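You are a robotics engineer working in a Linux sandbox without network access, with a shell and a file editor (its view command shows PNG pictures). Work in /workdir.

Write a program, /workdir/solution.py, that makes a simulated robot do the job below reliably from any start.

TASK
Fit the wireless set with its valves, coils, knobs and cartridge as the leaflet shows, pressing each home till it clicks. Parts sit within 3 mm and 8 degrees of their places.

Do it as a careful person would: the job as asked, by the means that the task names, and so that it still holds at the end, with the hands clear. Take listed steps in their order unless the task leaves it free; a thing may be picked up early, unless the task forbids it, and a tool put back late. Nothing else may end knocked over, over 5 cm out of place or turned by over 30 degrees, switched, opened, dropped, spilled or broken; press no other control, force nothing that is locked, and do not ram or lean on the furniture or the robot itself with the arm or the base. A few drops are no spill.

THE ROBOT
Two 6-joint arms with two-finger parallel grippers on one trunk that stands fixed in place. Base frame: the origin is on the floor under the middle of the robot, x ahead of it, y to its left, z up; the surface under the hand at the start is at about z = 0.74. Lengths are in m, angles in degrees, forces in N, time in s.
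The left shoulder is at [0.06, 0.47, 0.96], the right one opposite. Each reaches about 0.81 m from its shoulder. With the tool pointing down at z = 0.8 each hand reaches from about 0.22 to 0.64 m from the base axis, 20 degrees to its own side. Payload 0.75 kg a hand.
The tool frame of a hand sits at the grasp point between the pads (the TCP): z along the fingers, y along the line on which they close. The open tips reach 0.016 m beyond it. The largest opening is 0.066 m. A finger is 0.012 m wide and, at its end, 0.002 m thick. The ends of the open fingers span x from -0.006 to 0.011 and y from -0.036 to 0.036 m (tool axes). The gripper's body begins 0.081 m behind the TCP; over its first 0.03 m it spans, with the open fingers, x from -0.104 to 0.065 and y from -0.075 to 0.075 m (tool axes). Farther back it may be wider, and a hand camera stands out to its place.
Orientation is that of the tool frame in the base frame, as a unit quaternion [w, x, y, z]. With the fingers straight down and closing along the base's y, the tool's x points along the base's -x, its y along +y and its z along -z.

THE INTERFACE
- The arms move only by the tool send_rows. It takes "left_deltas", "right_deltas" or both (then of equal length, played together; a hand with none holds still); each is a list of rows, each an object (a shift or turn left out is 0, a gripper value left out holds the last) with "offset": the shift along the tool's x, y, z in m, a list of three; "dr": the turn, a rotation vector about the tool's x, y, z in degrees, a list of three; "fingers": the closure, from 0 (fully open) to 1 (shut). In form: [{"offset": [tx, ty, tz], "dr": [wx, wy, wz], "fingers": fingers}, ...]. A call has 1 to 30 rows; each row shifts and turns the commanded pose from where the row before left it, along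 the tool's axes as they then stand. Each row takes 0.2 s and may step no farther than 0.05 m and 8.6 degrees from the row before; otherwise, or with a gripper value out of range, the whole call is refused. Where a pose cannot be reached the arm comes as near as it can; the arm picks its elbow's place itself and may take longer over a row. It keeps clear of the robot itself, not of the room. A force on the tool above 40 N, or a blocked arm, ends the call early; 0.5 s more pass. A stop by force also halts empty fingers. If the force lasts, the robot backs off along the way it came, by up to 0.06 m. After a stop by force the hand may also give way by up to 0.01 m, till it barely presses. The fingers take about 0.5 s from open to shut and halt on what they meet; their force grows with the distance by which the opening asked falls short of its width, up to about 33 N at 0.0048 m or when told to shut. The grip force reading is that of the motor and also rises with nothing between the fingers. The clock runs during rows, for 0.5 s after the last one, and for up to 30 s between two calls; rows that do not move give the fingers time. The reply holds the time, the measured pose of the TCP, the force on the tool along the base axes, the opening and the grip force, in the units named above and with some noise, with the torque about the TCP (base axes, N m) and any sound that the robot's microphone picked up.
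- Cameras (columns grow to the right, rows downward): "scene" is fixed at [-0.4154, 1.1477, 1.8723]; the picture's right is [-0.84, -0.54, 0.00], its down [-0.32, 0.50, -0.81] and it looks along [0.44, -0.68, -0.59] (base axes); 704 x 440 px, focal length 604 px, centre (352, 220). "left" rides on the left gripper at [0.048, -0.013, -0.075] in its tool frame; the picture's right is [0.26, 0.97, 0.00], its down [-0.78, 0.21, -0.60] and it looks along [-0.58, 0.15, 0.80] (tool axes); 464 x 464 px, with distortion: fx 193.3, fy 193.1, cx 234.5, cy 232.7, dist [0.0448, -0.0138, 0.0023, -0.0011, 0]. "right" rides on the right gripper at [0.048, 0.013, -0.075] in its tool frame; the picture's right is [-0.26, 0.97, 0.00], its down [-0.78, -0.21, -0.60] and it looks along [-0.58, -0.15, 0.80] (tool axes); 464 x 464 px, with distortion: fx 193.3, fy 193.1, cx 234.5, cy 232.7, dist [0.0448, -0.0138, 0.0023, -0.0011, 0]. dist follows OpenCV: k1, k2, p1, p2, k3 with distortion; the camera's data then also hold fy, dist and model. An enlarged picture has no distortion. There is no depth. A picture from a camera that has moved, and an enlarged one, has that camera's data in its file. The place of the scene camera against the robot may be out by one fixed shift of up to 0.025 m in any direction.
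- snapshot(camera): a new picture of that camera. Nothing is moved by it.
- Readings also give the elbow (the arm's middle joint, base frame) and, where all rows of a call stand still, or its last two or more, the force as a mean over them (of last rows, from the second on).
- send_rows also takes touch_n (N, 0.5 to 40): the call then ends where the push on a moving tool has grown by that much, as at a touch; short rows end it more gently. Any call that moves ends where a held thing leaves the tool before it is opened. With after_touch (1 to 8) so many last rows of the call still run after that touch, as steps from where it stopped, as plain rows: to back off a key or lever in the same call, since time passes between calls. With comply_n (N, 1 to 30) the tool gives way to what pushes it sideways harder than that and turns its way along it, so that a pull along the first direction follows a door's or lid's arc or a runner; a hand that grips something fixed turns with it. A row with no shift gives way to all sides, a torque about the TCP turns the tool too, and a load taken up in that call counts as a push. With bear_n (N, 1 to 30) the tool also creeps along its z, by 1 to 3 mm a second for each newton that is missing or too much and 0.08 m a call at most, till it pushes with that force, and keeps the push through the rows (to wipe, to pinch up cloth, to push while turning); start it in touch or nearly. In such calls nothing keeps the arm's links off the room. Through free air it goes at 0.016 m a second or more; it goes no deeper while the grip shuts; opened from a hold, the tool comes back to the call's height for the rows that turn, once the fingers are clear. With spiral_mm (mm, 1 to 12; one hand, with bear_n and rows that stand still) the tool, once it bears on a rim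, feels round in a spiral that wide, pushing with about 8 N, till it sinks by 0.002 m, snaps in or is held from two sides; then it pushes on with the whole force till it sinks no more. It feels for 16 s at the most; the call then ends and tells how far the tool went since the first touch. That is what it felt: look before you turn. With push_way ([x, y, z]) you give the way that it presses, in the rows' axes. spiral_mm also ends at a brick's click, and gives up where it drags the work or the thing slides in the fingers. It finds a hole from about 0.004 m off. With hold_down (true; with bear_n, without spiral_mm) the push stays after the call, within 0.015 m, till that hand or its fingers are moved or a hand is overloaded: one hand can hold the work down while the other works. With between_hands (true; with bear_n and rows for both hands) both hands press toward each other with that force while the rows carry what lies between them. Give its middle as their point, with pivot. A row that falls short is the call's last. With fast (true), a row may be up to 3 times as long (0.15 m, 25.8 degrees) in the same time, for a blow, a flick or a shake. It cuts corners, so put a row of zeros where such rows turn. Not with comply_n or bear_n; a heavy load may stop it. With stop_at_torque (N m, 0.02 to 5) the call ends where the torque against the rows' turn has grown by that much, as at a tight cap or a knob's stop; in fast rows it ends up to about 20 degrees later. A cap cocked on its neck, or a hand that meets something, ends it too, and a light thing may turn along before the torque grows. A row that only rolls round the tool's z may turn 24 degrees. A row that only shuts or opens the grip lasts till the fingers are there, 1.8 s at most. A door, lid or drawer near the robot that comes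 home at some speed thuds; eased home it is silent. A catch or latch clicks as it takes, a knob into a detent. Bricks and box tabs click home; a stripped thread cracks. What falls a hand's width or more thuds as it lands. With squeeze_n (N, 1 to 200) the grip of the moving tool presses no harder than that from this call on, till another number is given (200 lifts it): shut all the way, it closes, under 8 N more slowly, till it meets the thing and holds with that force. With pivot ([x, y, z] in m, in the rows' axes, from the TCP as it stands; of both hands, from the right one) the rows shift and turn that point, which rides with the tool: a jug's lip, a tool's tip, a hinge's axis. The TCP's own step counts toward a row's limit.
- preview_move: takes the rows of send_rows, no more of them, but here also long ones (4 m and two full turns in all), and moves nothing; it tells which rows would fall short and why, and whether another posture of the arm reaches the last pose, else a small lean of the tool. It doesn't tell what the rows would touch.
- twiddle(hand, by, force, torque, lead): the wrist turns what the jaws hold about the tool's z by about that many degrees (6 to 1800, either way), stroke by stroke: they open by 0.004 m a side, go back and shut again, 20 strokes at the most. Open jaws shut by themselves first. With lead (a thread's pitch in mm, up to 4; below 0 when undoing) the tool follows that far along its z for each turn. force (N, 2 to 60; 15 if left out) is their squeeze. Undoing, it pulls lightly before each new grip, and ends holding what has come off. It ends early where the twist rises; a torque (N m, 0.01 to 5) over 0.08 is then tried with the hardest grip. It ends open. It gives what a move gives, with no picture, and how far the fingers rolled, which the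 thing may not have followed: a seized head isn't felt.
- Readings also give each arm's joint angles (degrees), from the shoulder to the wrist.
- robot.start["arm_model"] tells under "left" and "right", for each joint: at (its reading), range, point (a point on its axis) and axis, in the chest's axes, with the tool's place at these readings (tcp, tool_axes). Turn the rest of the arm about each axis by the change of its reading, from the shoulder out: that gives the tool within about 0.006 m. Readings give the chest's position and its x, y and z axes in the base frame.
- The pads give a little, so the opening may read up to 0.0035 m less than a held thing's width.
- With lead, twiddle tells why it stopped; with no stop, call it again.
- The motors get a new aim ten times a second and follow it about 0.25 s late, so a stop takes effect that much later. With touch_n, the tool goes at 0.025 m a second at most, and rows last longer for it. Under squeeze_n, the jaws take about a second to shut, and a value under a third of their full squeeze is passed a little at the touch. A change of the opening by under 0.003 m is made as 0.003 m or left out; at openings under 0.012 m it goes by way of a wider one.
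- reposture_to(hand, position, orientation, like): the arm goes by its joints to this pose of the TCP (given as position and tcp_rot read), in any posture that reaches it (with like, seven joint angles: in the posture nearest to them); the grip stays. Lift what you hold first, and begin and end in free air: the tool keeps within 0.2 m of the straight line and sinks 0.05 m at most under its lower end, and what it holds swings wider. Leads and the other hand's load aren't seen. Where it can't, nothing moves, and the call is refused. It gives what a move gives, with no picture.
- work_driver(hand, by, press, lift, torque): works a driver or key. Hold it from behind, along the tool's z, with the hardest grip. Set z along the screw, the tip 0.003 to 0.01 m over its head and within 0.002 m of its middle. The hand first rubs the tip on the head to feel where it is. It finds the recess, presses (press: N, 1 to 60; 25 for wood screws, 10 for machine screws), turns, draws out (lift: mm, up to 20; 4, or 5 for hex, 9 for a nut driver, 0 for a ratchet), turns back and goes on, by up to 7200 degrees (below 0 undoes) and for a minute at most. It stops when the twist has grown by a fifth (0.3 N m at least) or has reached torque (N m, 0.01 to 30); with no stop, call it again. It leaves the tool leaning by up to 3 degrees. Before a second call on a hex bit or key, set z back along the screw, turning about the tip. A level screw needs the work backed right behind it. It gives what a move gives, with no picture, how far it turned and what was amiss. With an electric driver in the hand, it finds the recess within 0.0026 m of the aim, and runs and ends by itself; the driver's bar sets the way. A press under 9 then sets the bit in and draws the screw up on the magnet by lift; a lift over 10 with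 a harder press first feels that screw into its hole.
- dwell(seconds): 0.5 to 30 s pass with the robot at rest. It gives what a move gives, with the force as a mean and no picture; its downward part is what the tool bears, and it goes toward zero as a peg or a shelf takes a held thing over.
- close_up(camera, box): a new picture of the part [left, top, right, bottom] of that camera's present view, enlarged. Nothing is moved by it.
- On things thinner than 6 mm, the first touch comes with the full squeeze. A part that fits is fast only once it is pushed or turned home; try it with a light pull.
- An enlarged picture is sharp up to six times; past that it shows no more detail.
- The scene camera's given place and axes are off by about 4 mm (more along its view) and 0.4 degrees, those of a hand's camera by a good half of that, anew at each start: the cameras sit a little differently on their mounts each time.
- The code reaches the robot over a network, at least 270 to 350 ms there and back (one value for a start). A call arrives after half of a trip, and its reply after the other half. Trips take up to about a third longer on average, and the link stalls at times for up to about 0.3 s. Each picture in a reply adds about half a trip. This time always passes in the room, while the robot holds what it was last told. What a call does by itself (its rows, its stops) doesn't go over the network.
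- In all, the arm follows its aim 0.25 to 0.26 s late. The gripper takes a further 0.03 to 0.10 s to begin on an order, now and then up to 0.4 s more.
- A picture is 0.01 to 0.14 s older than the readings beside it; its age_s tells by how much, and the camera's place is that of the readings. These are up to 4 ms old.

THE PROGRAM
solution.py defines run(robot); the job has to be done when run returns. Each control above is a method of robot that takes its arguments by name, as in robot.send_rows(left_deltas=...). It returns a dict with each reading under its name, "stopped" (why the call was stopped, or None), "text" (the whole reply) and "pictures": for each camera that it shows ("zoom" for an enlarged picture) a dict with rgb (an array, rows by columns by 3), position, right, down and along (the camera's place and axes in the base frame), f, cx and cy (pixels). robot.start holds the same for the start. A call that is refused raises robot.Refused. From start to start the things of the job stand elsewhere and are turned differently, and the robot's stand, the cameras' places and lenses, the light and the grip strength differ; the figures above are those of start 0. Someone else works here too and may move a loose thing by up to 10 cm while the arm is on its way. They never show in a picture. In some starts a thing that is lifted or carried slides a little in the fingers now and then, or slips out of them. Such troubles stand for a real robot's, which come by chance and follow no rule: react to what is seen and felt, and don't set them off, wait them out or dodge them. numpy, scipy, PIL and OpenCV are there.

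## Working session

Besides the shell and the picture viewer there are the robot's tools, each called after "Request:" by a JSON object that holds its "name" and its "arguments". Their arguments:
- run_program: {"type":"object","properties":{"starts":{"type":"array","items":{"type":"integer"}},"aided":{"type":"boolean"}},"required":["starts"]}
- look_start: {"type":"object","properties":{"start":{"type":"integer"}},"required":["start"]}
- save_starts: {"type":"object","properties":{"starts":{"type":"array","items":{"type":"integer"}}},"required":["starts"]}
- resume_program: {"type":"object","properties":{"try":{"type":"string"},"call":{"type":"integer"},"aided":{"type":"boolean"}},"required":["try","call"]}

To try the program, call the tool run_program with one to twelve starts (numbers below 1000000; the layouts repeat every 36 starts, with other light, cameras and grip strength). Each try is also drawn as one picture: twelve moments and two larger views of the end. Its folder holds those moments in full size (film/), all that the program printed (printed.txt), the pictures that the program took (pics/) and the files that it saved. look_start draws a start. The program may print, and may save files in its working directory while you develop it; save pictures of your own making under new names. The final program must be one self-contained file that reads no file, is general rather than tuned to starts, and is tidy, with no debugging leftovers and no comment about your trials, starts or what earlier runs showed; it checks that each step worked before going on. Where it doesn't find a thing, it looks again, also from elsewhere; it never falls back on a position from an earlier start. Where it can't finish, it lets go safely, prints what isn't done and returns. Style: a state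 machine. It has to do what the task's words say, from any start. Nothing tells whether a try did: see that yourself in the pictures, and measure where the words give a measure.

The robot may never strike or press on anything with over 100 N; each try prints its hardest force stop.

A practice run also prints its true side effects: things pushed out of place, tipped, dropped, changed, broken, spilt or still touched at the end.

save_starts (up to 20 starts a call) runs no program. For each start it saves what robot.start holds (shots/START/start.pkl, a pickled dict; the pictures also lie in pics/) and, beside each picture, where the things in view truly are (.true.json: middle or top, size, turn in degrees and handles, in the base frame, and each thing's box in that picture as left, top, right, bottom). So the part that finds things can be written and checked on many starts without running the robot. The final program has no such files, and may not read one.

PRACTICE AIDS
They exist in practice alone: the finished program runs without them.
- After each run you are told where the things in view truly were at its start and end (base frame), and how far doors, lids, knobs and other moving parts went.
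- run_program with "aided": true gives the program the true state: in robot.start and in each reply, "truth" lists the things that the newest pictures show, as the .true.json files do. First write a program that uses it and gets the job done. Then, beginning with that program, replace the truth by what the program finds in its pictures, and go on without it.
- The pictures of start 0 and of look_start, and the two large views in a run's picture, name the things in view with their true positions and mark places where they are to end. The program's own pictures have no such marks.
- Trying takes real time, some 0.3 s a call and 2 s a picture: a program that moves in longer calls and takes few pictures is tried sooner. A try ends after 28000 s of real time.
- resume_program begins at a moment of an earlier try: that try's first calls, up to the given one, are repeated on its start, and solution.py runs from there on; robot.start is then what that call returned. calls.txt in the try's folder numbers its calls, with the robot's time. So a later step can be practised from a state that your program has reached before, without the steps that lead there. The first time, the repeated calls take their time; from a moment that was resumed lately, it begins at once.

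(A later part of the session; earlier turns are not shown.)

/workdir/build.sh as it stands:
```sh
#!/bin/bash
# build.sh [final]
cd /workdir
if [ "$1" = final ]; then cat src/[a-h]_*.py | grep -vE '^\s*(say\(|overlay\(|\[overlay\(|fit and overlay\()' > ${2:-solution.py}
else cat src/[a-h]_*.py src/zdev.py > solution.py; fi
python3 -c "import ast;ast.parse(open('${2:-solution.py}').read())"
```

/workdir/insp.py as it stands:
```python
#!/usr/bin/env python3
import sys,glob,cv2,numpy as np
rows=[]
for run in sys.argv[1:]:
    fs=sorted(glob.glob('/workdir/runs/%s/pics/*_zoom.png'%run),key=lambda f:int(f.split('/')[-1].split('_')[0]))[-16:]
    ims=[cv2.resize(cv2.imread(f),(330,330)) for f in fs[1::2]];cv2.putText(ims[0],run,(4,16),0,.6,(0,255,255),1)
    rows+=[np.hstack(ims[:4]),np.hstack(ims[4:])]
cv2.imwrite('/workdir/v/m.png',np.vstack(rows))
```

Request:
{"name": "run_program", "arguments": {"starts": [153,165,140,146,152,135,137,149]}}

```text
start 153: the program ran to its end; ended at 1470 s after 997 calls; force stops 0; side effects: none; picture: runs/063_start153/film.png
truly, at the start (base frame, m): wireless set middle [0.44, -0.146, 0.782], turned -90.0 degrees; radio valve middle [0.635, -0.613, 0.758], turned -69.0 degrees; radio valve middle [0.604, -0.151, 0.758], turned -42.0 degrees; radio valve middle [0.386, -0.593, 0.758], turned 95.0 degrees; red coil middle [0.369, 0.278, 0.749], turned 77.0 degrees; green coil middle [0.29, 0.122, 0.749], turned -120.0 degrees; tuning knob middle [0.249, -0.107, 0.751], turned 55.0 degrees; tuning knob middle [0.604, 0.001, 0.751], turned 169.0 degrees; yellow cartridge middle [0.616, -0.249, 0.746], turned 142.0 degrees; cartridge rest middle [0.38, -0.446, 0.746], turned -90.0 degrees; coil block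 middle [0.495, 0.164, 0.752], turned -90.0 degrees; valve block middle [0.562, -0.491, 0.752], turned -85.0 degrees
truly, at the end (base frame, m): wireless set middle [0.44, -0.146, 0.782], turned -90.0 degrees; radio valve middle [0.49, -0.276, 0.857], turned 180.0 degrees; radio valve middle [0.49, -0.126, 0.857], turned 180.0 degrees; radio valve middle [0.49, -0.201, 0.857], turned -90.0 degrees; red coil middle [0.485, 0.006, 0.847], turned 90.0 degrees; green coil middle [0.485, -0.043, 0.847], turned 88.0 degrees; tuning knob middle [0.395, -0.251, 0.821], turned -30.0 degrees; tuning knob middle [0.395, -0.041, 0.821], turned 110.0 degrees; yellow cartridge middle [0.395, -0.146, 0.816], turned -90.0 degrees; cartridge rest middle [0.38, -0.446, 0.746], turned -90.0 degrees

start 165: the program ran to its end; ended at 1201 s after 723 calls; force stops 0; side effects: none; picture: runs/063_start165/film.png
truly, at the start (base frame, m): wireless set middle [0.409, -0.101, 0.782], turned 83.0 degrees; radio valve middle [0.359, -0.454, 0.758], turned 90.0 degrees; radio valve middle [0.481, -0.416, 0.758], turned -161.0 degrees; radio valve middle [0.603, -0.297, 0.758], turned -127.0 degrees; red coil middle [0.471, 0.389, 0.749], turned 36.0 degrees; green coil middle [0.366, 0.177, 0.749], turned 164.0 degrees; tuning knob middle [0.421, 0.323, 0.751], turned 6.0 degrees; tuning knob middle [0.641, 0.043, 0.751], turned 137.0 degrees; yellow cartridge middle [0.694, -0.395, 0.746], turned 168.0 degrees; cartridge rest middle [0.43, -0.396, 0.746], turned -90.0 degrees; valve block middle [0.54, -0.431, 0.752], turned -90.0 degrees; coil block middle [0.545, 0.214, 0.752], turned -90.0 degrees
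truly, at the end (base frame, m): wireless set middle [0.409, -0.101, 0.782], turned 83.0 degrees; radio valve middle [0.367, -0.04, 0.857], turned 173.0 degrees; radio valve middle [0.376, 0.034, 0.857], turned -97.0 degrees; radio valve middle [0.357, -0.114, 0.857], turned 173.0 degrees; red coil middle [0.346, -0.246, 0.847], turned 83.0 degrees; green coil middle [0.352, -0.197, 0.847], turned 82.0 degrees; tuning knob middle [0.467, -0.002, 0.821], turned -177.0 degrees; tuning knob middle [0.441, -0.211, 0.821], turned -127.0 degrees; yellow cartridge middle [0.454, -0.108, 0.816], turned -97.0 degrees; cartridge rest middle [0.43, -0.396, 0.746], turned -90.0 degrees

start 140: the program ran to its end; ended at 1476 s after 926 calls; force stops 0; side effects: none; picture: runs/063_start140/film.png
truly, at the start (base frame, m): wireless set middle [0.442, -0.027, 0.782], turned -90.0 degrees; radio valve middle [0.592, -0.113, 0.758], turned -13.0 degrees; radio valve middle [0.279, -0.234, 0.758], turned -169.0 degrees; radio valve middle [0.439, -0.242, 0.758], turned 127.0 degrees; red coil middle [0.383, 0.26, 0.749], turned 161.0 degrees; green coil middle [0.471, 0.351, 0.749], turned 175.0 degrees; tuning knob middle [0.264, -0.026, 0.751], turned -112.0 degrees; tuning knob middle [0.602, 0.053, 0.751], turned 13.0 degrees; yellow cartridge middle [0.309, -0.336, 0.746], turned -101.0 degrees; valve block middle [0.493, -0.362, 0.752], turned -90.0 degrees; cartridge rest middle [0.38, -0.346, 0.746], turned -90.0 degrees; coil block middle [0.578, 0.278, 0.752], turned -63.0 degrees; leaflet middle [0.753, -0.08, 0.873], turned -90.0 degrees
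truly, at the end (base frame, m): wireless set middle [0.442, -0.027, 0.782], turned -90.0 degrees; radio valve middle [0.492, -0.156, 0.857], turned 90.0 degrees; radio valve middle [0.492, -0.007, 0.857], turned -180.0 degrees; radio valve middle [0.493, -0.081, 0.857], turned -180.0 degrees; red coil middle [0.487, 0.125, 0.847], turned 89.0 degrees; green coil middle [0.487, 0.076, 0.847], turned 90.0 degrees; tuning knob middle [0.397, -0.132, 0.821], turned 149.0 degrees; tuning knob middle [0.397, 0.078, 0.821], turned -69.0 degrees; yellow cartridge middle [0.397, -0.026, 0.816], turned 90.0 degrees; cartridge rest middle [0.381, -0.347, 0.746], turned -90.0 degrees

start 146: the program ran to its end; ended at 1126 s after 766 calls; force stops 0; side effects: none; picture: runs/063_start146/film.png
truly, at the start (base frame, m): wireless set middle [0.49, -0.154, 0.782], turned 177.0 degrees; radio valve middle [0.367, -0.448, 0.758], turned 111.0 degrees; radio valve middle [0.331, -0.389, 0.758], turned 71.0 degrees; radio valve middle [0.432, -0.327, 0.758], turned -180.0 degrees; red coil middle [0.347, 0.101, 0.749], turned -141.0 degrees; green coil middle [0.616, -0.011, 0.749], turned -110.0 degrees; tuning knob middle [0.309, 0.24, 0.751], turned -35.0 degrees; tuning knob middle [0.451, 0.088, 0.751], turned -104.0 degrees; yellow cartridge middle [0.57, -0.333, 0.746], turned 108.0 degrees; coil block middle [0.545, 0.164, 0.752], turned -90.0 degrees; cartridge rest middle [0.431, -0.446, 0.746], turned -90.0 degrees; valve block middle [0.54, -0.481, 0.752], turned -90.0 degrees
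truly, at the end (base frame, m): wireless set middle [0.49, -0.154, 0.782], turned 177.0 degrees; radio valve middle [0.358, -0.197, 0.857], turned 177.0 degrees; radio valve middle [0.433, -0.2, 0.857], turned 177.0 degrees; radio valve middle [0.507, -0.205, 0.857], turned -93.0 degrees; red coil middle [0.64, -0.206, 0.847], turned 178.0 degrees; green coil middle [0.591, -0.204, 0.847], turned 176.0 degrees; tuning knob middle [0.387, -0.103, 0.821], turned -152.0 degrees; tuning knob middle [0.597, -0.114, 0.821], turned -168.0 degrees; yellow cartridge middle [0.492, -0.109, 0.816], turned 177.0 degrees; cartridge rest middle [0.431, -0.446, 0.746], turned -90.0 degrees

start 152: the program ran to its end; ended at 1551 s after 1054 calls; force stops 0; side effects: none; picture: runs/063_start152/film.png
truly, at the start (base frame, m): wireless set middle [0.44, -0.046, 0.782], turned -90.0 degrees; radio valve middle [0.412, -0.513, 0.758], turned -128.0 degrees; radio valve middle [0.282, -0.211, 0.758], turned 41.0 degrees; radio valve middle [0.385, -0.437, 0.758], turned 102.0 degrees; red coil middle [0.365, 0.394, 0.749], turned 173.0 degrees; green coil middle [0.597, 0.008, 0.749], turned 15.0 degrees; tuning knob middle [0.388, 0.212, 0.751], turned 81.0 degrees; tuning knob middle [0.393, 0.304, 0.751], turned -5.0 degrees; yellow cartridge middle [0.586, -0.298, 0.746], turned -178.0 degrees; cartridge rest middle [0.38, -0.346, 0.746], turned -90.0 degrees; valve block middle [0.485, -0.373, 0.752], turned -93.0 degrees; leaflet middle [0.754, -0.084, 0.873], turned -90.0 degrees; coil block middle [0.495, 0.264, 0.752], turned -90.0 degrees
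truly, at the end (base frame, m): wireless set middle [0.439, -0.045, 0.782], turned -90.0 degrees; radio valve middle [0.489, -0.1, 0.857], turned -180.0 degrees; radio valve middle [0.489, -0.024, 0.857], turned -89.0 degrees; radio valve middle [0.49, -0.175, 0.857], turned -90.0 degrees; red coil middle [0.482, 0.107, 0.847], turned 91.0 degrees; green coil middle [0.483, 0.058, 0.847], turned 91.0 degrees; tuning knob middle [0.393, 0.059, 0.821], turned 60.0 degrees; tuning knob middle [0.394, -0.151, 0.821], turned -120.0 degrees; yellow cartridge middle [0.394, -0.047, 0.816], turned 90.0 degrees; cartridge rest middle [0.38, -0.346, 0.746], turned -90.0 degrees; valve block middle [0.485, -0.373, 0.752], turned -93.0 degrees; coil block middle [0.495, 0.264, 0.752], turned -90.0 degrees

start 135: the program ran to its end; ended at 1168 s after 777 calls; force stops 0; side effects: none; picture: runs/063_start135/film.png
truly, at the start (base frame, m): wireless set middle [0.39, -0.046, 0.782], turned -90.0 degrees; radio valve middle [0.563, -0.262, 0.758], turned -57.0 degrees; radio valve middle [0.369, -0.368, 0.758], turned 17.0 degrees; radio valve middle [0.407, -0.54, 0.758], turned 84.0 degrees; red coil middle [0.232, 0.001, 0.749], turned -118.0 degrees; green coil middle [0.304, 0.407, 0.749], turned 71.0 degrees; tuning knob middle [0.229, 0.184, 0.751], turned -106.0 degrees; tuning knob middle [0.316, 0.34, 0.751], turned -72.0 degrees; yellow cartridge middle [0.34, -0.427, 0.746], turned -23.0 degrees; valve block middle [0.426, -0.381, 0.752], turned -93.0 degrees; cartridge rest middle [0.33, -0.346, 0.746], turned -90.0 degrees; coil block middle [0.445, 0.264, 0.752], turned -90.0 degrees; leaflet middle [0.703, -0.013, 0.873],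 turned -89.0 degrees
truly, at the end (base frame, m): wireless set middle [0.39, -0.046, 0.782], turned -90.0 degrees; radio valve middle [0.44, -0.176, 0.857], turned 0.0 degrees; radio valve middle [0.44, -0.101, 0.857], turned 90.0 degrees; radio valve middle [0.44, -0.026, 0.857], turned 180.0 degrees; red coil middle [0.435, 0.106, 0.847], turned 89.0 degrees; green coil middle [0.435, 0.057, 0.847], turned 89.0 degrees; tuning knob middle [0.345, 0.059, 0.821], turned 151.0 degrees; tuning knob middle [0.345, -0.151, 0.821], turned 165.0 degrees; yellow cartridge middle [0.345, -0.047, 0.816], turned 90.0 degrees; cartridge rest middle [0.33, -0.346, 0.746], turned -90.0 degrees; valve block middle [0.427, -0.381, 0.752], turned -93.0 degrees; coil block middle [0.445, 0.264, 0.752], turned -90.0 degrees

start 137: the program ran to its end; ended at 1442 s after 935 calls; force stops 0; side effects: none; picture: runs/063_start137/film.png
truly, at the start (base frame, m): wireless set middle [0.555, -0.143, 0.782], turned -85.0 degrees; radio valve middle [0.521, -0.653, 0.758], turned -118.0 degrees; radio valve middle [0.572, -0.484, 0.758], turned 169.0 degrees; radio valve middle [0.529, -0.373, 0.758], turned 80.0 degrees; red coil middle [0.645, 0.222, 0.749], turned -112.0 degrees; green coil middle [0.44, 0.183, 0.749], turned -14.0 degrees; tuning knob middle [0.368, 0.081, 0.751], turned -153.0 degrees; tuning knob middle [0.409, 0.273, 0.751], turned 60.0 degrees; yellow cartridge middle [0.378, -0.291, 0.746], turned 98.0 degrees; cartridge rest middle [0.43, -0.446, 0.746], turned -90.0 degrees; coil block middle [0.573, 0.164, 0.752], turned -84.0 degrees; valve block middle [0.633, -0.473, 0.752], turned -85.0 degrees
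truly, at the end (base frame, m): wireless set middle [0.555, -0.143, 0.782], turned -85.0 degrees; radio valve middle [0.609, -0.194, 0.857], turned -175.0 degrees; radio valve middle [0.615, -0.268, 0.857], turned -175.0 degrees; radio valve middle [0.603, -0.119, 0.857], turned -175.0 degrees; red coil middle [0.586, 0.012, 0.847], turned 95.0 degrees; green coil middle [0.59, -0.037, 0.847], turned -85.0 degrees; tuning knob middle [0.519, -0.252, 0.821], turned 115.0 degrees; tuning knob middle [0.501, -0.042, 0.821], turned -58.0 degrees; yellow cartridge middle [0.51, -0.146, 0.816], turned 95.0 degrees; cartridge rest middle [0.43, -0.446, 0.746], turned -90.0 degrees
Trying again: the cartridge has moved.
Trying again: the left arm was stopped: stopped in row 5 (left hand): the held thing left the tool; the commanded pose is now the measured one.

start 149: the program ran to its end; ended at 1238 s after 825 calls; force stops 0; side effects: none; picture: runs/063_start149/film.png
truly, at the start (base frame, m): wireless set middle [0.416, -0.092, 0.782], turned 176.0 degrees; radio valve middle [0.292, -0.288, 0.758], turned 115.0 degrees; radio valve middle [0.414, -0.381, 0.758], turned -26.0 degrees; radio valve middle [0.405, -0.527, 0.757], turned -166.0 degrees; red coil middle [0.378, 0.34, 0.749], turned -97.0 degrees; green coil middle [0.509, 0.244, 0.749], turned -3.0 degrees; tuning knob middle [0.325, 0.197, 0.751], turned -54.0 degrees; tuning knob middle [0.567, 0.138, 0.751], turned 108.0 degrees; yellow cartridge middle [0.554, -0.381, 0.746], turned -115.0 degrees; coil block middle [0.427, 0.195, 0.752], turned -88.0 degrees; cartridge rest middle [0.375, -0.345, 0.746], turned -93.0 degrees; valve block middle [0.473, -0.419, 0.752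], turned -88.0 degrees
truly, at the end (base frame, m): wireless set middle [0.416, -0.092, 0.782], turned 176.0 degrees; radio valve middle [0.283, -0.133, 0.857], turned 176.0 degrees; radio valve middle [0.358, -0.138, 0.857], turned -94.0 degrees; radio valve middle [0.433, -0.144, 0.857], turned 86.0 degrees; red coil middle [0.565, -0.148, 0.847], turned 177.0 degrees; green coil middle [0.516, -0.145, 0.847], turned 177.0 degrees; tuning knob middle [0.315, -0.04, 0.821], turned 146.0 degrees; tuning knob middle [0.524, -0.055, 0.821], turned 56.0 degrees; yellow cartridge middle [0.419, -0.047, 0.816], turned -4.0 degrees; cartridge rest middle [0.375, -0.345, 0.746], turned -93.0 degrees; coil block middle [0.427, 0.195, 0.752], turned -88.0 degrees; valve block middle [0.473, -0.419, 0.752], turned -88.0 degrees
```

```bash
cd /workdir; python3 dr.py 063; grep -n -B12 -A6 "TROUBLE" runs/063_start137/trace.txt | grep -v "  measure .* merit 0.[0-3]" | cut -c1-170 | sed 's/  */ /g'
```

```text
063:137 red coil l way  35 got   27 xz -0.34 yz 0.49 zz -0.80 pull 0.15 miss 3.3 sank 0
063:137 valve r way  48 got   33 xz -0.24 yz 0.06 zz -0.97 pull -0.04 miss 0.1 sank -1
063:140 knob l way 110 got  102 xz 0.64 yz -0.01 zz -0.76 pull 0.53 miss 2.2 sank 0
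063:140 valve r way  47 got   17 xz -0.40 yz -0.21 zz -0.89 pull 0.10 miss -3.4 sank 10
063:146 green coil l way  70 got   61 xz -0.04 yz -0.81 zz -0.59 pull 0.77 miss 1.8 sank 0
063:152 green coil l way  70 got   58 xz 0.08 yz 0.68 zz -0.73 pull 0.58 miss 2.4 sank 1
063:153 knob l way  70 got   62 xz 0.46 yz -0.48 zz -0.75 pull 0.61 miss 3.3 sank 0
063:165 knob l way  70 got   66 xz -0.68 yz -0.03 zz -0.73 pull 0.62 miss 6.2 sank 1
159- measure 79 cartridge rest [ 431.9 -447.4 743.9] merit 0.62 known
161- measure 81 cartridge [ 379.8 -290.5 746.3] merit 0.69 known
162- measure 82 cartridge [ 380. -290.3 746.7] merit 0.70 known
163- planner 1
164- grip right 0.1 opening 29 tilt 17 True
165-STATE grasp t=134
167- loosely 0.03
168:TROUBLE the cartridge has moved
169-STATE recover t=143
170-STATE plan t=148
171- planner 2
172-MOVE cartridge right 0.0 [ 380. -290.3 746.7] 
173-STATE approach t=148
174- arrived [-3.1 -0.5 -0.5]
--
392- measure 180 green coil [444.4 182.5 749.2] merit 0.65 known
394- measure 182 red coil [649.8 222.3 751.5] merit 0.70 known
395- planner 12
396- grip left 3.5 opening 34 tilt 15 True
397-STATE grasp t=498
398- measure 183 red coil [649.6 222.1 750.3] merit 0.64 known
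399-at grip [-1. -0.3 0.9 -0.1 0.8 -0. ] [-0.2 0.5 1.6]
400-width 14.9 16.0
401-held 184 [2. 0.2 0.5 0.2 1. 2.6] merit 0.78
402-STATE lay_down t=523
403- reply ['stopped in row 5 (left hand): the held thing left the tool; the commanded pose is now the measured one']
404:TROUBLE the left arm was stopped: stopped in row 5 (left hand): the held thing left the tool; the commanded pose is now the measured one
405-STATE recover t=527
406-STATE plan t=529
407-STATE search t=529
408- arrived [4.2 0.5 2.8]
```

```bash
cd /workdir && ./build.sh final && python3 lint.py solution.py; awk 'length>120' solution.py; cp solution.py v/final_064.py; diff v/final_059.py solution.py; head -22 solution.py; grep -n "open(\|pickle\|say(\|overlay\|truth\|imwrite" solution.py; wc -l solution.py
```

```text
845,846c845,846
<     def play(self, aims):
<         """One row for each set of joint aims, or more where one would be too long."""
---
>     def play(self, aims, floor=0.0):
>         """One row for each set of joint aims, or more where one would be too long; it ends early below the floor."""
850c850
<         for batch in batches(aims, 30):
---
>         for batch in batches(aims, 3 if floor else 30):
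854a855,856
>             if self.tool[2, 3] < floor:
>                 break
865c867
<     def glide(self, path, speed=FAST):
---
>     def glide(self, path, speed=FAST, floor=0.0):
880c882
<         self.play(np.vstack([aims, aims[-1]]))
---
>         self.play(np.vstack([aims, aims[-1]]), floor)
940,941c942,944
<         """Follow these tool poses while a point of the hand presses down."""
<         self.glide([q + self.give(q, point, force) for q in self.joints_for(path)], 2 * CREEP)
---
>         """Follow these tool poses while a point of the hand presses down, unless it slips off what is below it."""
>         aims = [q + self.give(q, point, force) for q in self.joints_for(path)]
>         self.glide(aims, 2 * CREEP, floor=self.tool[2, 3] - 8 * MM)
1566a1570,1574
> def slip_costs(kind, R):
>     """The cost of dragging with these turns of the tool: fingers that lean far slide off a knob."""
>     return (kind is KNOB) * np.interp(R[:, 2, 2], -np.cos([43 * DEG, 47 * DEG]), (0, 5))
> 
> 
1704c1712
<     def touches(room, arm, point):
---
>     def touches(room, arm, kind, point):
1705a1714,1716
>         def costs_at(tip, R):
>             return room.cost(arm, touching(R, tip), 0, UP, (0, 20 * MM, HOVER)) + slip_costs(kind, R)
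> 
1710c1721
<             coarse = every[np.argsort(room.cost(arm, touching(every, tip), 0, UP, (0, 20 * MM, HOVER)))[:30]]
---
>             coarse = every[np.argsort(costs_at(tip, every))[:30]]
1712c1723
<             costs = room.cost(arm, touching(R, tip), 0, UP, (0, 20 * MM, HOVER))
---
>             costs = costs_at(tip, R)
1728c1739
<         starts = [self.touches(room, arm, tip) for arm in self.arms]
---
>         starts = [self.touches(room, arm, kind, tip) for arm in self.arms]
1741a1753
>                 costs += slip_costs(kind, goals)
1823a1836
>                     print(f"Trying again: {trouble}.")
"""Fits a wireless set as its leaflet shows: the cartridge, the two knobs, the two coils, then the three valves.

The hand cameras find the set, the parts and whatever is in the way by their colours, and measure them by fitting
the outlines of small solid models. Sightings of the set also calibrate the joints and the cameras. A planner picks
the arm and the grip for each part, and moves the part to a better spot first where no grip suits its seat. Each part
is aimed at its seat by eye and pressed till it clicks. The state machine that does all this is the class Job.

Poses are 4 x 4 matrices, lengths are in metres and angles in radians, unless a table or a docstring says otherwise.
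"""
import re
from functools import cached_property

import cv2
import numpy as np
from scipy import ndimage
from scipy.optimize import least_squares
from scipy.spatial import ConvexHull
from scipy.spatial.transform import Rotation

MM = 0.001
DEG = np.pi / 180
TABLE_Z = 0.74
2253 solution.py
```

Request:
{"name": "run_program", "arguments": {"starts": [121,122,124,125,126,127,128,130]}}

```text
start 121: the program ran to its end; ended at 1371 s after 911 calls; force stops 0; side effects: none; picture: runs/064_start121/film.png
truly, at the start (base frame, m): wireless set middle [0.404, -0.077, 0.782], turned -91.0 degrees; radio valve middle [0.238, -0.116, 0.758], turned 88.0 degrees; radio valve middle [0.256, -0.388, 0.758], turned -126.0 degrees; radio valve middle [0.279, -0.443, 0.757], turned -87.0 degrees; red coil middle [0.325, 0.293, 0.749], turned 22.0 degrees; green coil middle [0.371, 0.335, 0.749], turned -25.0 degrees; tuning knob middle [0.262, 0.192, 0.751], turned -141.0 degrees; tuning knob middle [0.554, 0.29, 0.751], turned 29.0 degrees; yellow cartridge middle [0.582, -0.371, 0.746], turned -118.0 degrees; cartridge rest middle [0.331, -0.396, 0.746], turned -90.0 degrees; valve block middle [0.44, -0.431, 0.752], turned -90.0 degrees; coil block middle [0.43, 0.209, 0.752], turned -94.0 degrees; leaflet middle [0.682, -0.056, 0.873], turned -93.0 degrees
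truly, at the end (base frame, m): wireless set middle [0.404, -0.077, 0.782], turned -91.0 degrees; radio valve middle [0.454, -0.058, 0.857], turned 179.0 degrees; radio valve middle [0.453, -0.208, 0.857], turned 89.0 degrees; radio valve middle [0.454, -0.133, 0.857], turned 89.0 degrees; red coil middle [0.451, 0.074, 0.847], turned -90.0 degrees; green coil middle [0.45, 0.025, 0.847], turned 90.0 degrees; tuning knob middle [0.36, 0.028, 0.821], turned 120.0 degrees; tuning knob middle [0.358, -0.182, 0.821], turned -61.0 degrees; cartridge rest middle [0.331, -0.396, 0.746], turned -90.0 degrees; coil block middle [0.43, 0.209, 0.752], turned -94.0 degrees; valve block middle [0.44, -0.431, 0.752], turned -90.0 degrees

start 122: the program ran to its end; ended at 1086 s after 727 calls; force stops 0; side effects: none; picture: runs/064_start122/film.png
truly, at the start (base frame, m): wireless set middle [0.484, -0.04, 0.782], turned -89.0 degrees; radio valve middle [0.327, -0.053, 0.758], turned 92.0 degrees; radio valve middle [0.438, -0.447, 0.758], turned 8.0 degrees; radio valve middle [0.327, -0.25, 0.758], turned 68.0 degrees; red coil middle [0.239, 0.084, 0.749], turned 83.0 degrees; green coil middle [0.411, 0.394, 0.749], turned 57.0 degrees; tuning knob middle [0.23, 0.201, 0.751], turned -155.0 degrees; tuning knob middle [0.312, 0.363, 0.751], turned 102.0 degrees; yellow cartridge middle [0.369, -0.549, 0.746], turned 176.0 degrees; coil block middle [0.445, 0.264, 0.752], turned -90.0 degrees; cartridge rest middle [0.33, -0.346, 0.746], turned -90.0 degrees; valve block middle [0.503, -0.409, 0.752], turned -103.0 degrees; leaflet middle [0.709, -0.046, 0.873], turned -90.0 degrees
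truly, at the end (base frame, m): wireless set middle [0.484, -0.04, 0.782], turned -89.0 degrees; radio valve middle [0.535, -0.094, 0.857], turned -179.0 degrees; radio valve middle [0.534, -0.019, 0.857], turned -179.0 degrees; radio valve middle [0.537, -0.169, 0.857], turned -89.0 degrees; red coil middle [0.526, 0.113, 0.847], turned 92.0 degrees; green coil middle [0.527, 0.064, 0.847], turned 91.0 degrees; tuning knob middle [0.442, -0.146, 0.821], turned -44.0 degrees; tuning knob middle [0.437, 0.064, 0.821], turned 101.0 degrees; yellow cartridge middle [0.439, -0.04, 0.817], turned 91.0 degrees; cartridge rest middle [0.33, -0.346, 0.746], turned -90.0 degrees; coil block middle [0.445, 0.264, 0.752], turned -90.0 degrees

start 124: the program ran to its end; ended at 1228 s after 843 calls; force stops 0; side effects: none; picture: runs/064_start124/film.png
truly, at the start (base frame, m): wireless set middle [0.42, -0.016, 0.782], turned 4.0 degrees; radio valve middle [0.287, -0.33, 0.758], turned -120.0 degrees; radio valve middle [0.407, -0.445, 0.758], turned 3.0 degrees; radio valve middle [0.582, -0.484, 0.758], turned -1.0 degrees; red coil middle [0.476, 0.296, 0.749], turned -118.0 degrees; green coil middle [0.65, 0.325, 0.749], turned -56.0 degrees; tuning knob middle [0.33, 0.196, 0.751], turned -18.0 degrees; tuning knob middle [0.249, 0.31, 0.751], turned 6.0 degrees; yellow cartridge middle [0.546, -0.388, 0.746], turned 65.0 degrees; cartridge rest middle [0.38, -0.346, 0.746], turned -90.0 degrees; valve block middle [0.47, -0.379, 0.752], turned -90.0 degrees; coil block middle [0.549, 0.277, 0.752], turned -128.0 degrees
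truly, at the end (base frame, m): wireless set middle [0.42, -0.016, 0.782], turned 4.0 degrees; radio valve middle [0.397, 0.033, 0.857], turned -86.0 degrees; radio valve middle [0.472, 0.038, 0.857], turned -176.0 degrees; radio valve middle [0.546, 0.043, 0.857], turned -176.0 degrees; red coil middle [0.265, 0.018, 0.847], turned -177.0 degrees; green coil middle [0.314, 0.022, 0.847], turned -176.0 degrees; tuning knob middle [0.528, -0.054, 0.821], turned 30.0 degrees; tuning knob middle [0.319, -0.068, 0.821], turned 79.0 degrees; yellow cartridge middle [0.422, -0.061, 0.816], turned -176.0 degrees; cartridge rest middle [0.38, -0.346, 0.746], turned -90.0 degrees; valve block middle [0.47, -0.379, 0.752], turned -90.0 degrees

start 125: the program ran to its end; ended at 1197 s after 813 calls; force stops 0; side effects: none; picture: runs/064_start125/film.png
truly, at the start (base frame, m): wireless set middle [0.469, -0.156, 0.782], turned -93.0 degrees; radio valve middle [0.428, -0.679, 0.758], turned -84.0 degrees; radio valve middle [0.305, -0.31, 0.758], turned 14.0 degrees; radio valve middle [0.528, -0.644, 0.758], turned -99.0 degrees; red coil middle [0.319, -0.145, 0.749], turned -36.0 degrees; green coil middle [0.404, 0.228, 0.749], turned 80.0 degrees; tuning knob middle [0.244, 0.094, 0.751], turned 90.0 degrees; tuning knob middle [0.39, 0.151, 0.751], turned -26.0 degrees; yellow cartridge middle [0.642, -0.283, 0.746], turned 74.0 degrees; coil block middle [0.495, 0.164, 0.752], turned -90.0 degrees; cartridge rest middle [0.38, -0.446, 0.746], turned -90.0 degrees; valve block middle [0.481, -0.524, 0.752], turned -88.0 degrees; leaflet middle [0.737, -0.013, 0.873], turned -94.0 degrees
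truly, at the end (base frame, m): wireless set middle [0.469, -0.156, 0.782], turned -93.0 degrees; radio valve middle [0.516, -0.213, 0.857], turned 87.0 degrees; radio valve middle [0.52, -0.138, 0.857], turned 177.0 degrees; radio valve middle [0.513, -0.288, 0.857], turned -93.0 degrees; red coil middle [0.521, -0.006, 0.847], turned -93.0 degrees; green coil middle [0.518, -0.055, 0.847], turned -93.0 degrees; tuning knob middle [0.419, -0.258, 0.821], turned -13.0 degrees; tuning knob middle [0.429, -0.049, 0.821], turned -78.0 degrees; yellow cartridge middle [0.424, -0.154, 0.816], turned -93.0 degrees; cartridge rest middle [0.38, -0.446, 0.746], turned -90.0 degrees

start 126: the program ran to its end; ended at 1272 s after 851 calls; force stops 0; side effects: none; picture: runs/064_start126/film.png
truly, at the start (base frame, m): wireless set middle [0.373, -0.07, 0.782], turned -90.0 degrees; radio valve middle [0.492, -0.564, 0.758], turned 177.0 degrees; radio valve middle [0.261, -0.409, 0.758], turned 110.0 degrees; radio valve middle [0.384, -0.577, 0.758], turned -146.0 degrees; red coil middle [0.539, -0.136, 0.749], turned 102.0 degrees; green coil middle [0.529, 0.223, 0.749], turned 27.0 degrees; tuning knob middle [0.328, 0.253, 0.751], turned -176.0 degrees; tuning knob middle [0.407, 0.371, 0.751], turned -2.0 degrees; yellow cartridge middle [0.616, -0.365, 0.746], turned -147.0 degrees; cartridge rest middle [0.331, -0.396, 0.746], turned -91.0 degrees; coil block middle [0.445, 0.214, 0.752], turned -90.0 degrees; valve block middle [0.427, -0.458, 0.752], turned -82.0 degrees; leaflet middle [0.702, -0.073, 0.873], turned -91.0 degrees
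truly, at the end (base frame, m): wireless set middle [0.373, -0.07, 0.782], turned -90.0 degrees; radio valve middle [0.423, -0.2, 0.857], turned 180.0 degrees; radio valve middle [0.423, -0.05, 0.857], turned 180.0 degrees; radio valve middle [0.423, -0.125, 0.857], turned 180.0 degrees; red coil middle [0.418, 0.082, 0.847], turned -93.0 degrees; tuning knob middle [0.328, 0.035, 0.821], turned 89.0 degrees; tuning knob middle [0.328, -0.175, 0.821], turned -104.0 degrees; yellow cartridge middle [0.328, -0.07, 0.816], turned -90.0 degrees; cartridge rest middle [0.331, -0.396, 0.746], turned -91.0 degrees; valve block middle [0.426, -0.458, 0.752], turned -82.0 degrees; coil block middle [0.445, 0.214, 0.752], turned -90.0 degrees

start 127: the program ran to its end; ended at 1033 s after 706 calls; force stops 0; side effects: none; picture: runs/064_start127/film.png
truly, at the start (base frame, m): wireless set middle [0.44, -0.046, 0.782], turned -90.0 degrees; radio valve middle [0.602, -0.254, 0.758], turned -35.0 degrees; radio valve middle [0.4, -0.453, 0.757], turned 152.0 degrees; radio valve middle [0.591, -0.452, 0.758], turned -56.0 degrees; red coil middle [0.347, 0.32, 0.749], turned -138.0 degrees; green coil middle [0.604, 0.368, 0.749], turned -33.0 degrees; tuning knob middle [0.263, 0.171, 0.751], turned 147.0 degrees; tuning knob middle [0.489, 0.452, 0.751], turned 177.0 degrees; yellow cartridge middle [0.453, -0.546, 0.746], turned -25.0 degrees; cartridge rest middle [0.38, -0.346, 0.746], turned -90.0 degrees; valve block middle [0.49, -0.381, 0.752], turned -90.0 degrees; coil block middle [0.586, 0.274, 0.752], turned -61.0 degrees
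truly, at the end (base frame, m): wireless set middle [0.44, -0.046, 0.782], turned -90.0 degrees; radio valve middle [0.49, -0.101, 0.857], turned 180.0 degrees; radio valve middle [0.491, -0.175, 0.857], turned 90.0 degrees; radio valve middle [0.49, -0.026, 0.857], turned 180.0 degrees; red coil middle [0.485, 0.106, 0.847], turned 91.0 degrees; green coil middle [0.485, 0.057, 0.847], turned 90.0 degrees; tuning knob middle [0.395, 0.059, 0.821], turned 60.0 degrees; tuning knob middle [0.395, -0.151, 0.821], turned 65.0 degrees; yellow cartridge middle [0.395, -0.046, 0.816], turned -90.0 degrees; cartridge rest middle [0.38, -0.346, 0.746], turned -90.0 degrees; valve block middle [0.49, -0.381, 0.752], turned -90.0 degrees

start 128: the program ran to its end; ended at 1277 s after 862 calls; force stops 0; side effects: none; picture: runs/064_start128/film.png
truly, at the start (base frame, m): wireless set middle [0.402, -0.089, 0.782], turned -91.0 degrees; radio valve middle [0.26, -0.372, 0.758], turned -73.0 degrees; radio valve middle [0.548, -0.341, 0.758], turned -2.0 degrees; radio valve middle [0.4, -0.498, 0.758], turned 161.0 degrees; red coil middle [0.442, 0.311, 0.749], turned -81.0 degrees; green coil middle [0.244, -0.006, 0.749], turned -81.0 degrees; tuning knob middle [0.208, 0.103, 0.751], turned 4.0 degrees; tuning knob middle [0.227, 0.267, 0.751], turned 27.0 degrees; yellow cartridge middle [0.258, -0.495, 0.746], turned 47.0 degrees; coil block middle [0.389, 0.235, 0.752], turned -79.0 degrees; cartridge rest middle [0.33, -0.396, 0.746], turned -90.0 degrees; leaflet middle [0.665, -0.035, 0.873], turned -97.0 degrees; valve block middle [0.479, -0.446, 0.752], turned -83.0 degrees
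truly, at the end (base frame, m): wireless set middle [0.402, -0.089, 0.782], turned -91.0 degrees; radio valve middle [0.451, -0.219, 0.857], turned -1.0 degrees; radio valve middle [0.452, -0.069, 0.857], turned 179.0 degrees; radio valve middle [0.452, -0.144, 0.857], turned 179.0 degrees; red coil middle [0.448, 0.063, 0.847], turned 90.0 degrees; green coil middle [0.448, 0.014, 0.847], turned 90.0 degrees; tuning knob middle [0.356, -0.193, 0.821], turned 103.0 degrees; tuning knob middle [0.358, 0.017, 0.821], turned -2.0 degrees; yellow cartridge middle [0.357, -0.089, 0.816], turned -91.0 degrees; cartridge rest middle [0.33, -0.396, 0.746], turned -90.0 degrees; coil block middle [0.389, 0.234, 0.752], turned -79.0 degrees
Trying again: the right arm was stopped: stopped in row 7 (right hand): the held thing left the tool; the commanded pose is now the measured one.

start 130: the program ran to its end; ended at 1123 s after 778 calls; force stops 0; side effects: none; picture: runs/064_start130/film.png
truly, at the start (base frame, m): wireless set middle [0.423, -0.082, 0.782], turned 0.0 degrees; radio valve middle [0.503, -0.366, 0.758], turned 152.0 degrees; radio valve middle [0.658, -0.428, 0.757], turned -52.0 degrees; radio valve middle [0.318, -0.407, 0.758], turned 69.0 degrees; red coil middle [0.287, 0.323, 0.749], turned -89.0 degrees; green coil middle [0.341, 0.214, 0.749], turned 40.0 degrees; tuning knob middle [0.464, 0.098, 0.751], turned -35.0 degrees; tuning knob middle [0.377, 0.357, 0.751], turned -81.0 degrees; yellow cartridge middle [0.547, -0.216, 0.746], turned -176.0 degrees; cartridge rest middle [0.38, -0.346, 0.746], turned -90.0 degrees; coil block middle [0.495, 0.264, 0.752], turned -90.0 degrees; valve block middle [0.563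, -0.397, 0.752], turned -92.0 degrees; leaflet middle [0.755, -0.082, 0.873], turned -92.0 degrees
truly, at the end (base frame, m): wireless set middle [0.423, -0.082, 0.782], turned 0.0 degrees; radio valve middle [0.403, -0.032, 0.857], turned 0.0 degrees; radio valve middle [0.553, -0.032, 0.857], turned 180.0 degrees; radio valve middle [0.478, -0.032, 0.857], turned -90.0 degrees; red coil middle [0.271, -0.036, 0.847], turned 179.0 degrees; green coil middle [0.32, -0.037, 0.847], turned 179.0 degrees; tuning knob middle [0.528, -0.127, 0.821], turned -140.0 degrees; tuning knob middle [0.318, -0.127, 0.821], turned 105.0 degrees; yellow cartridge middle [0.423, -0.127, 0.816], turned 0.0 degrees; cartridge rest middle [0.38, -0.346, 0.746], turned -90.0 degrees
```

```bash
cd /workdir; ./insp.py 064_start121 064_start126
```

```text
(no output)
```

View /workdir/v/m.png

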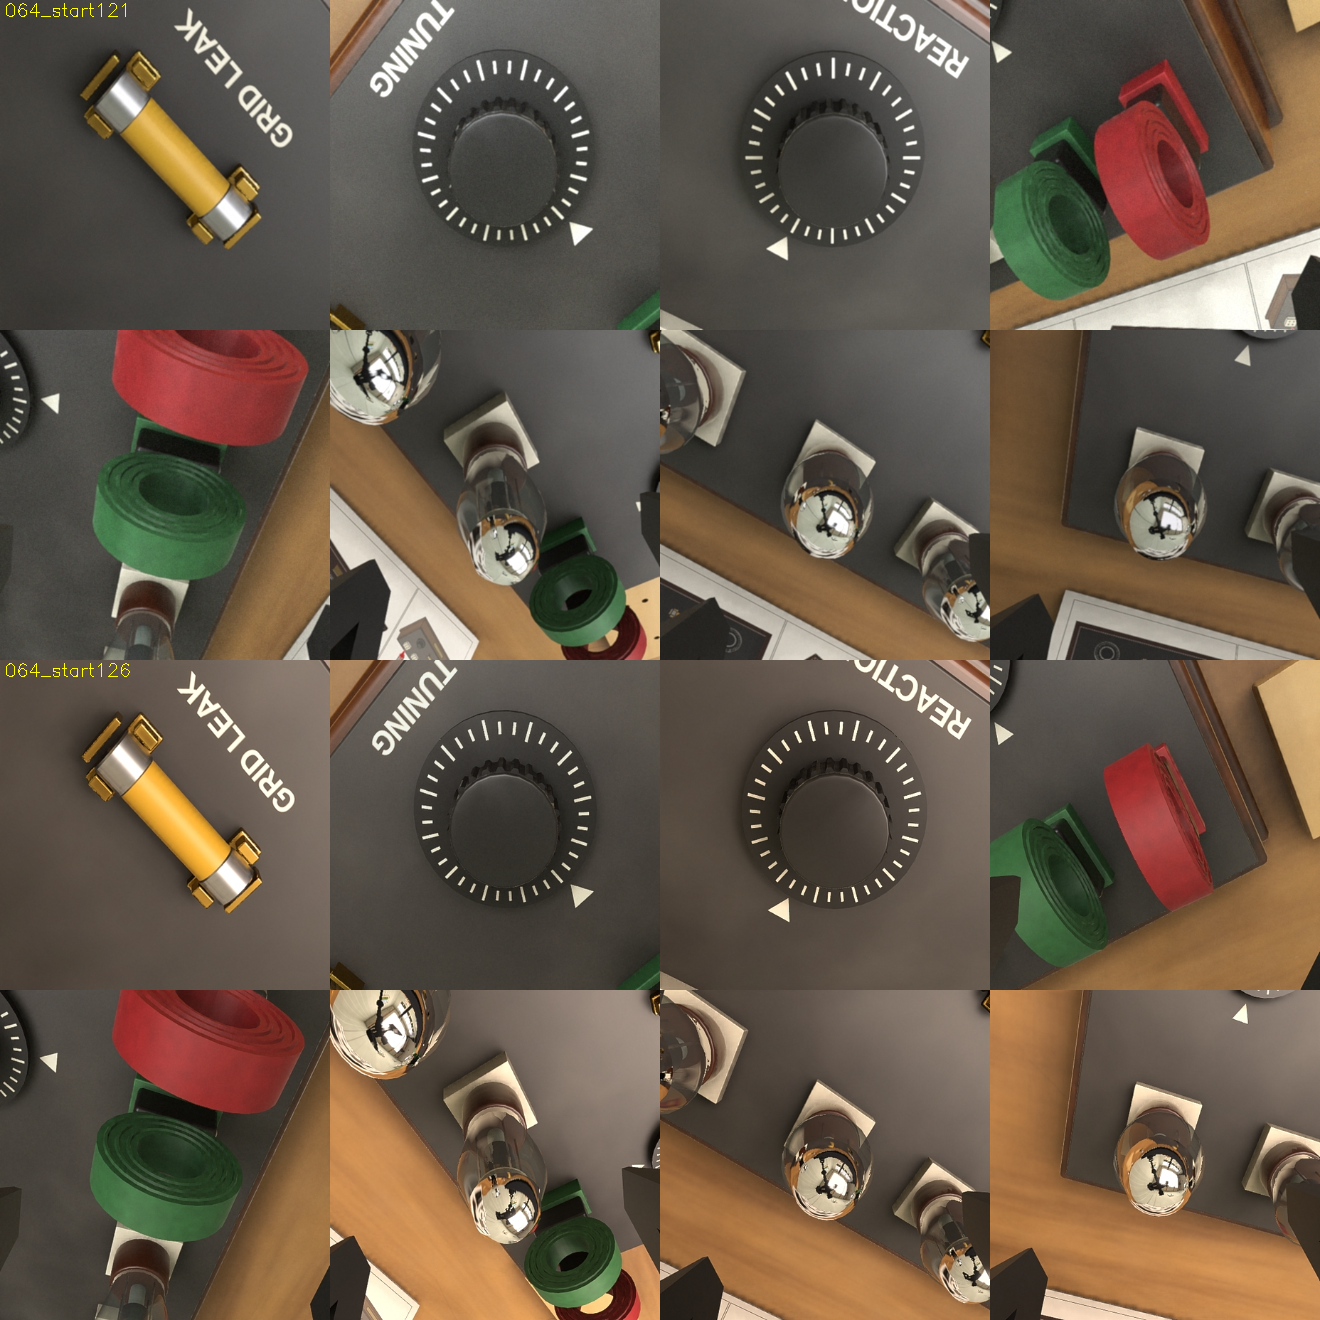

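```bash
cd /workdir; cmp solution.py v/final_064.py && echo same
```

```text
same
```

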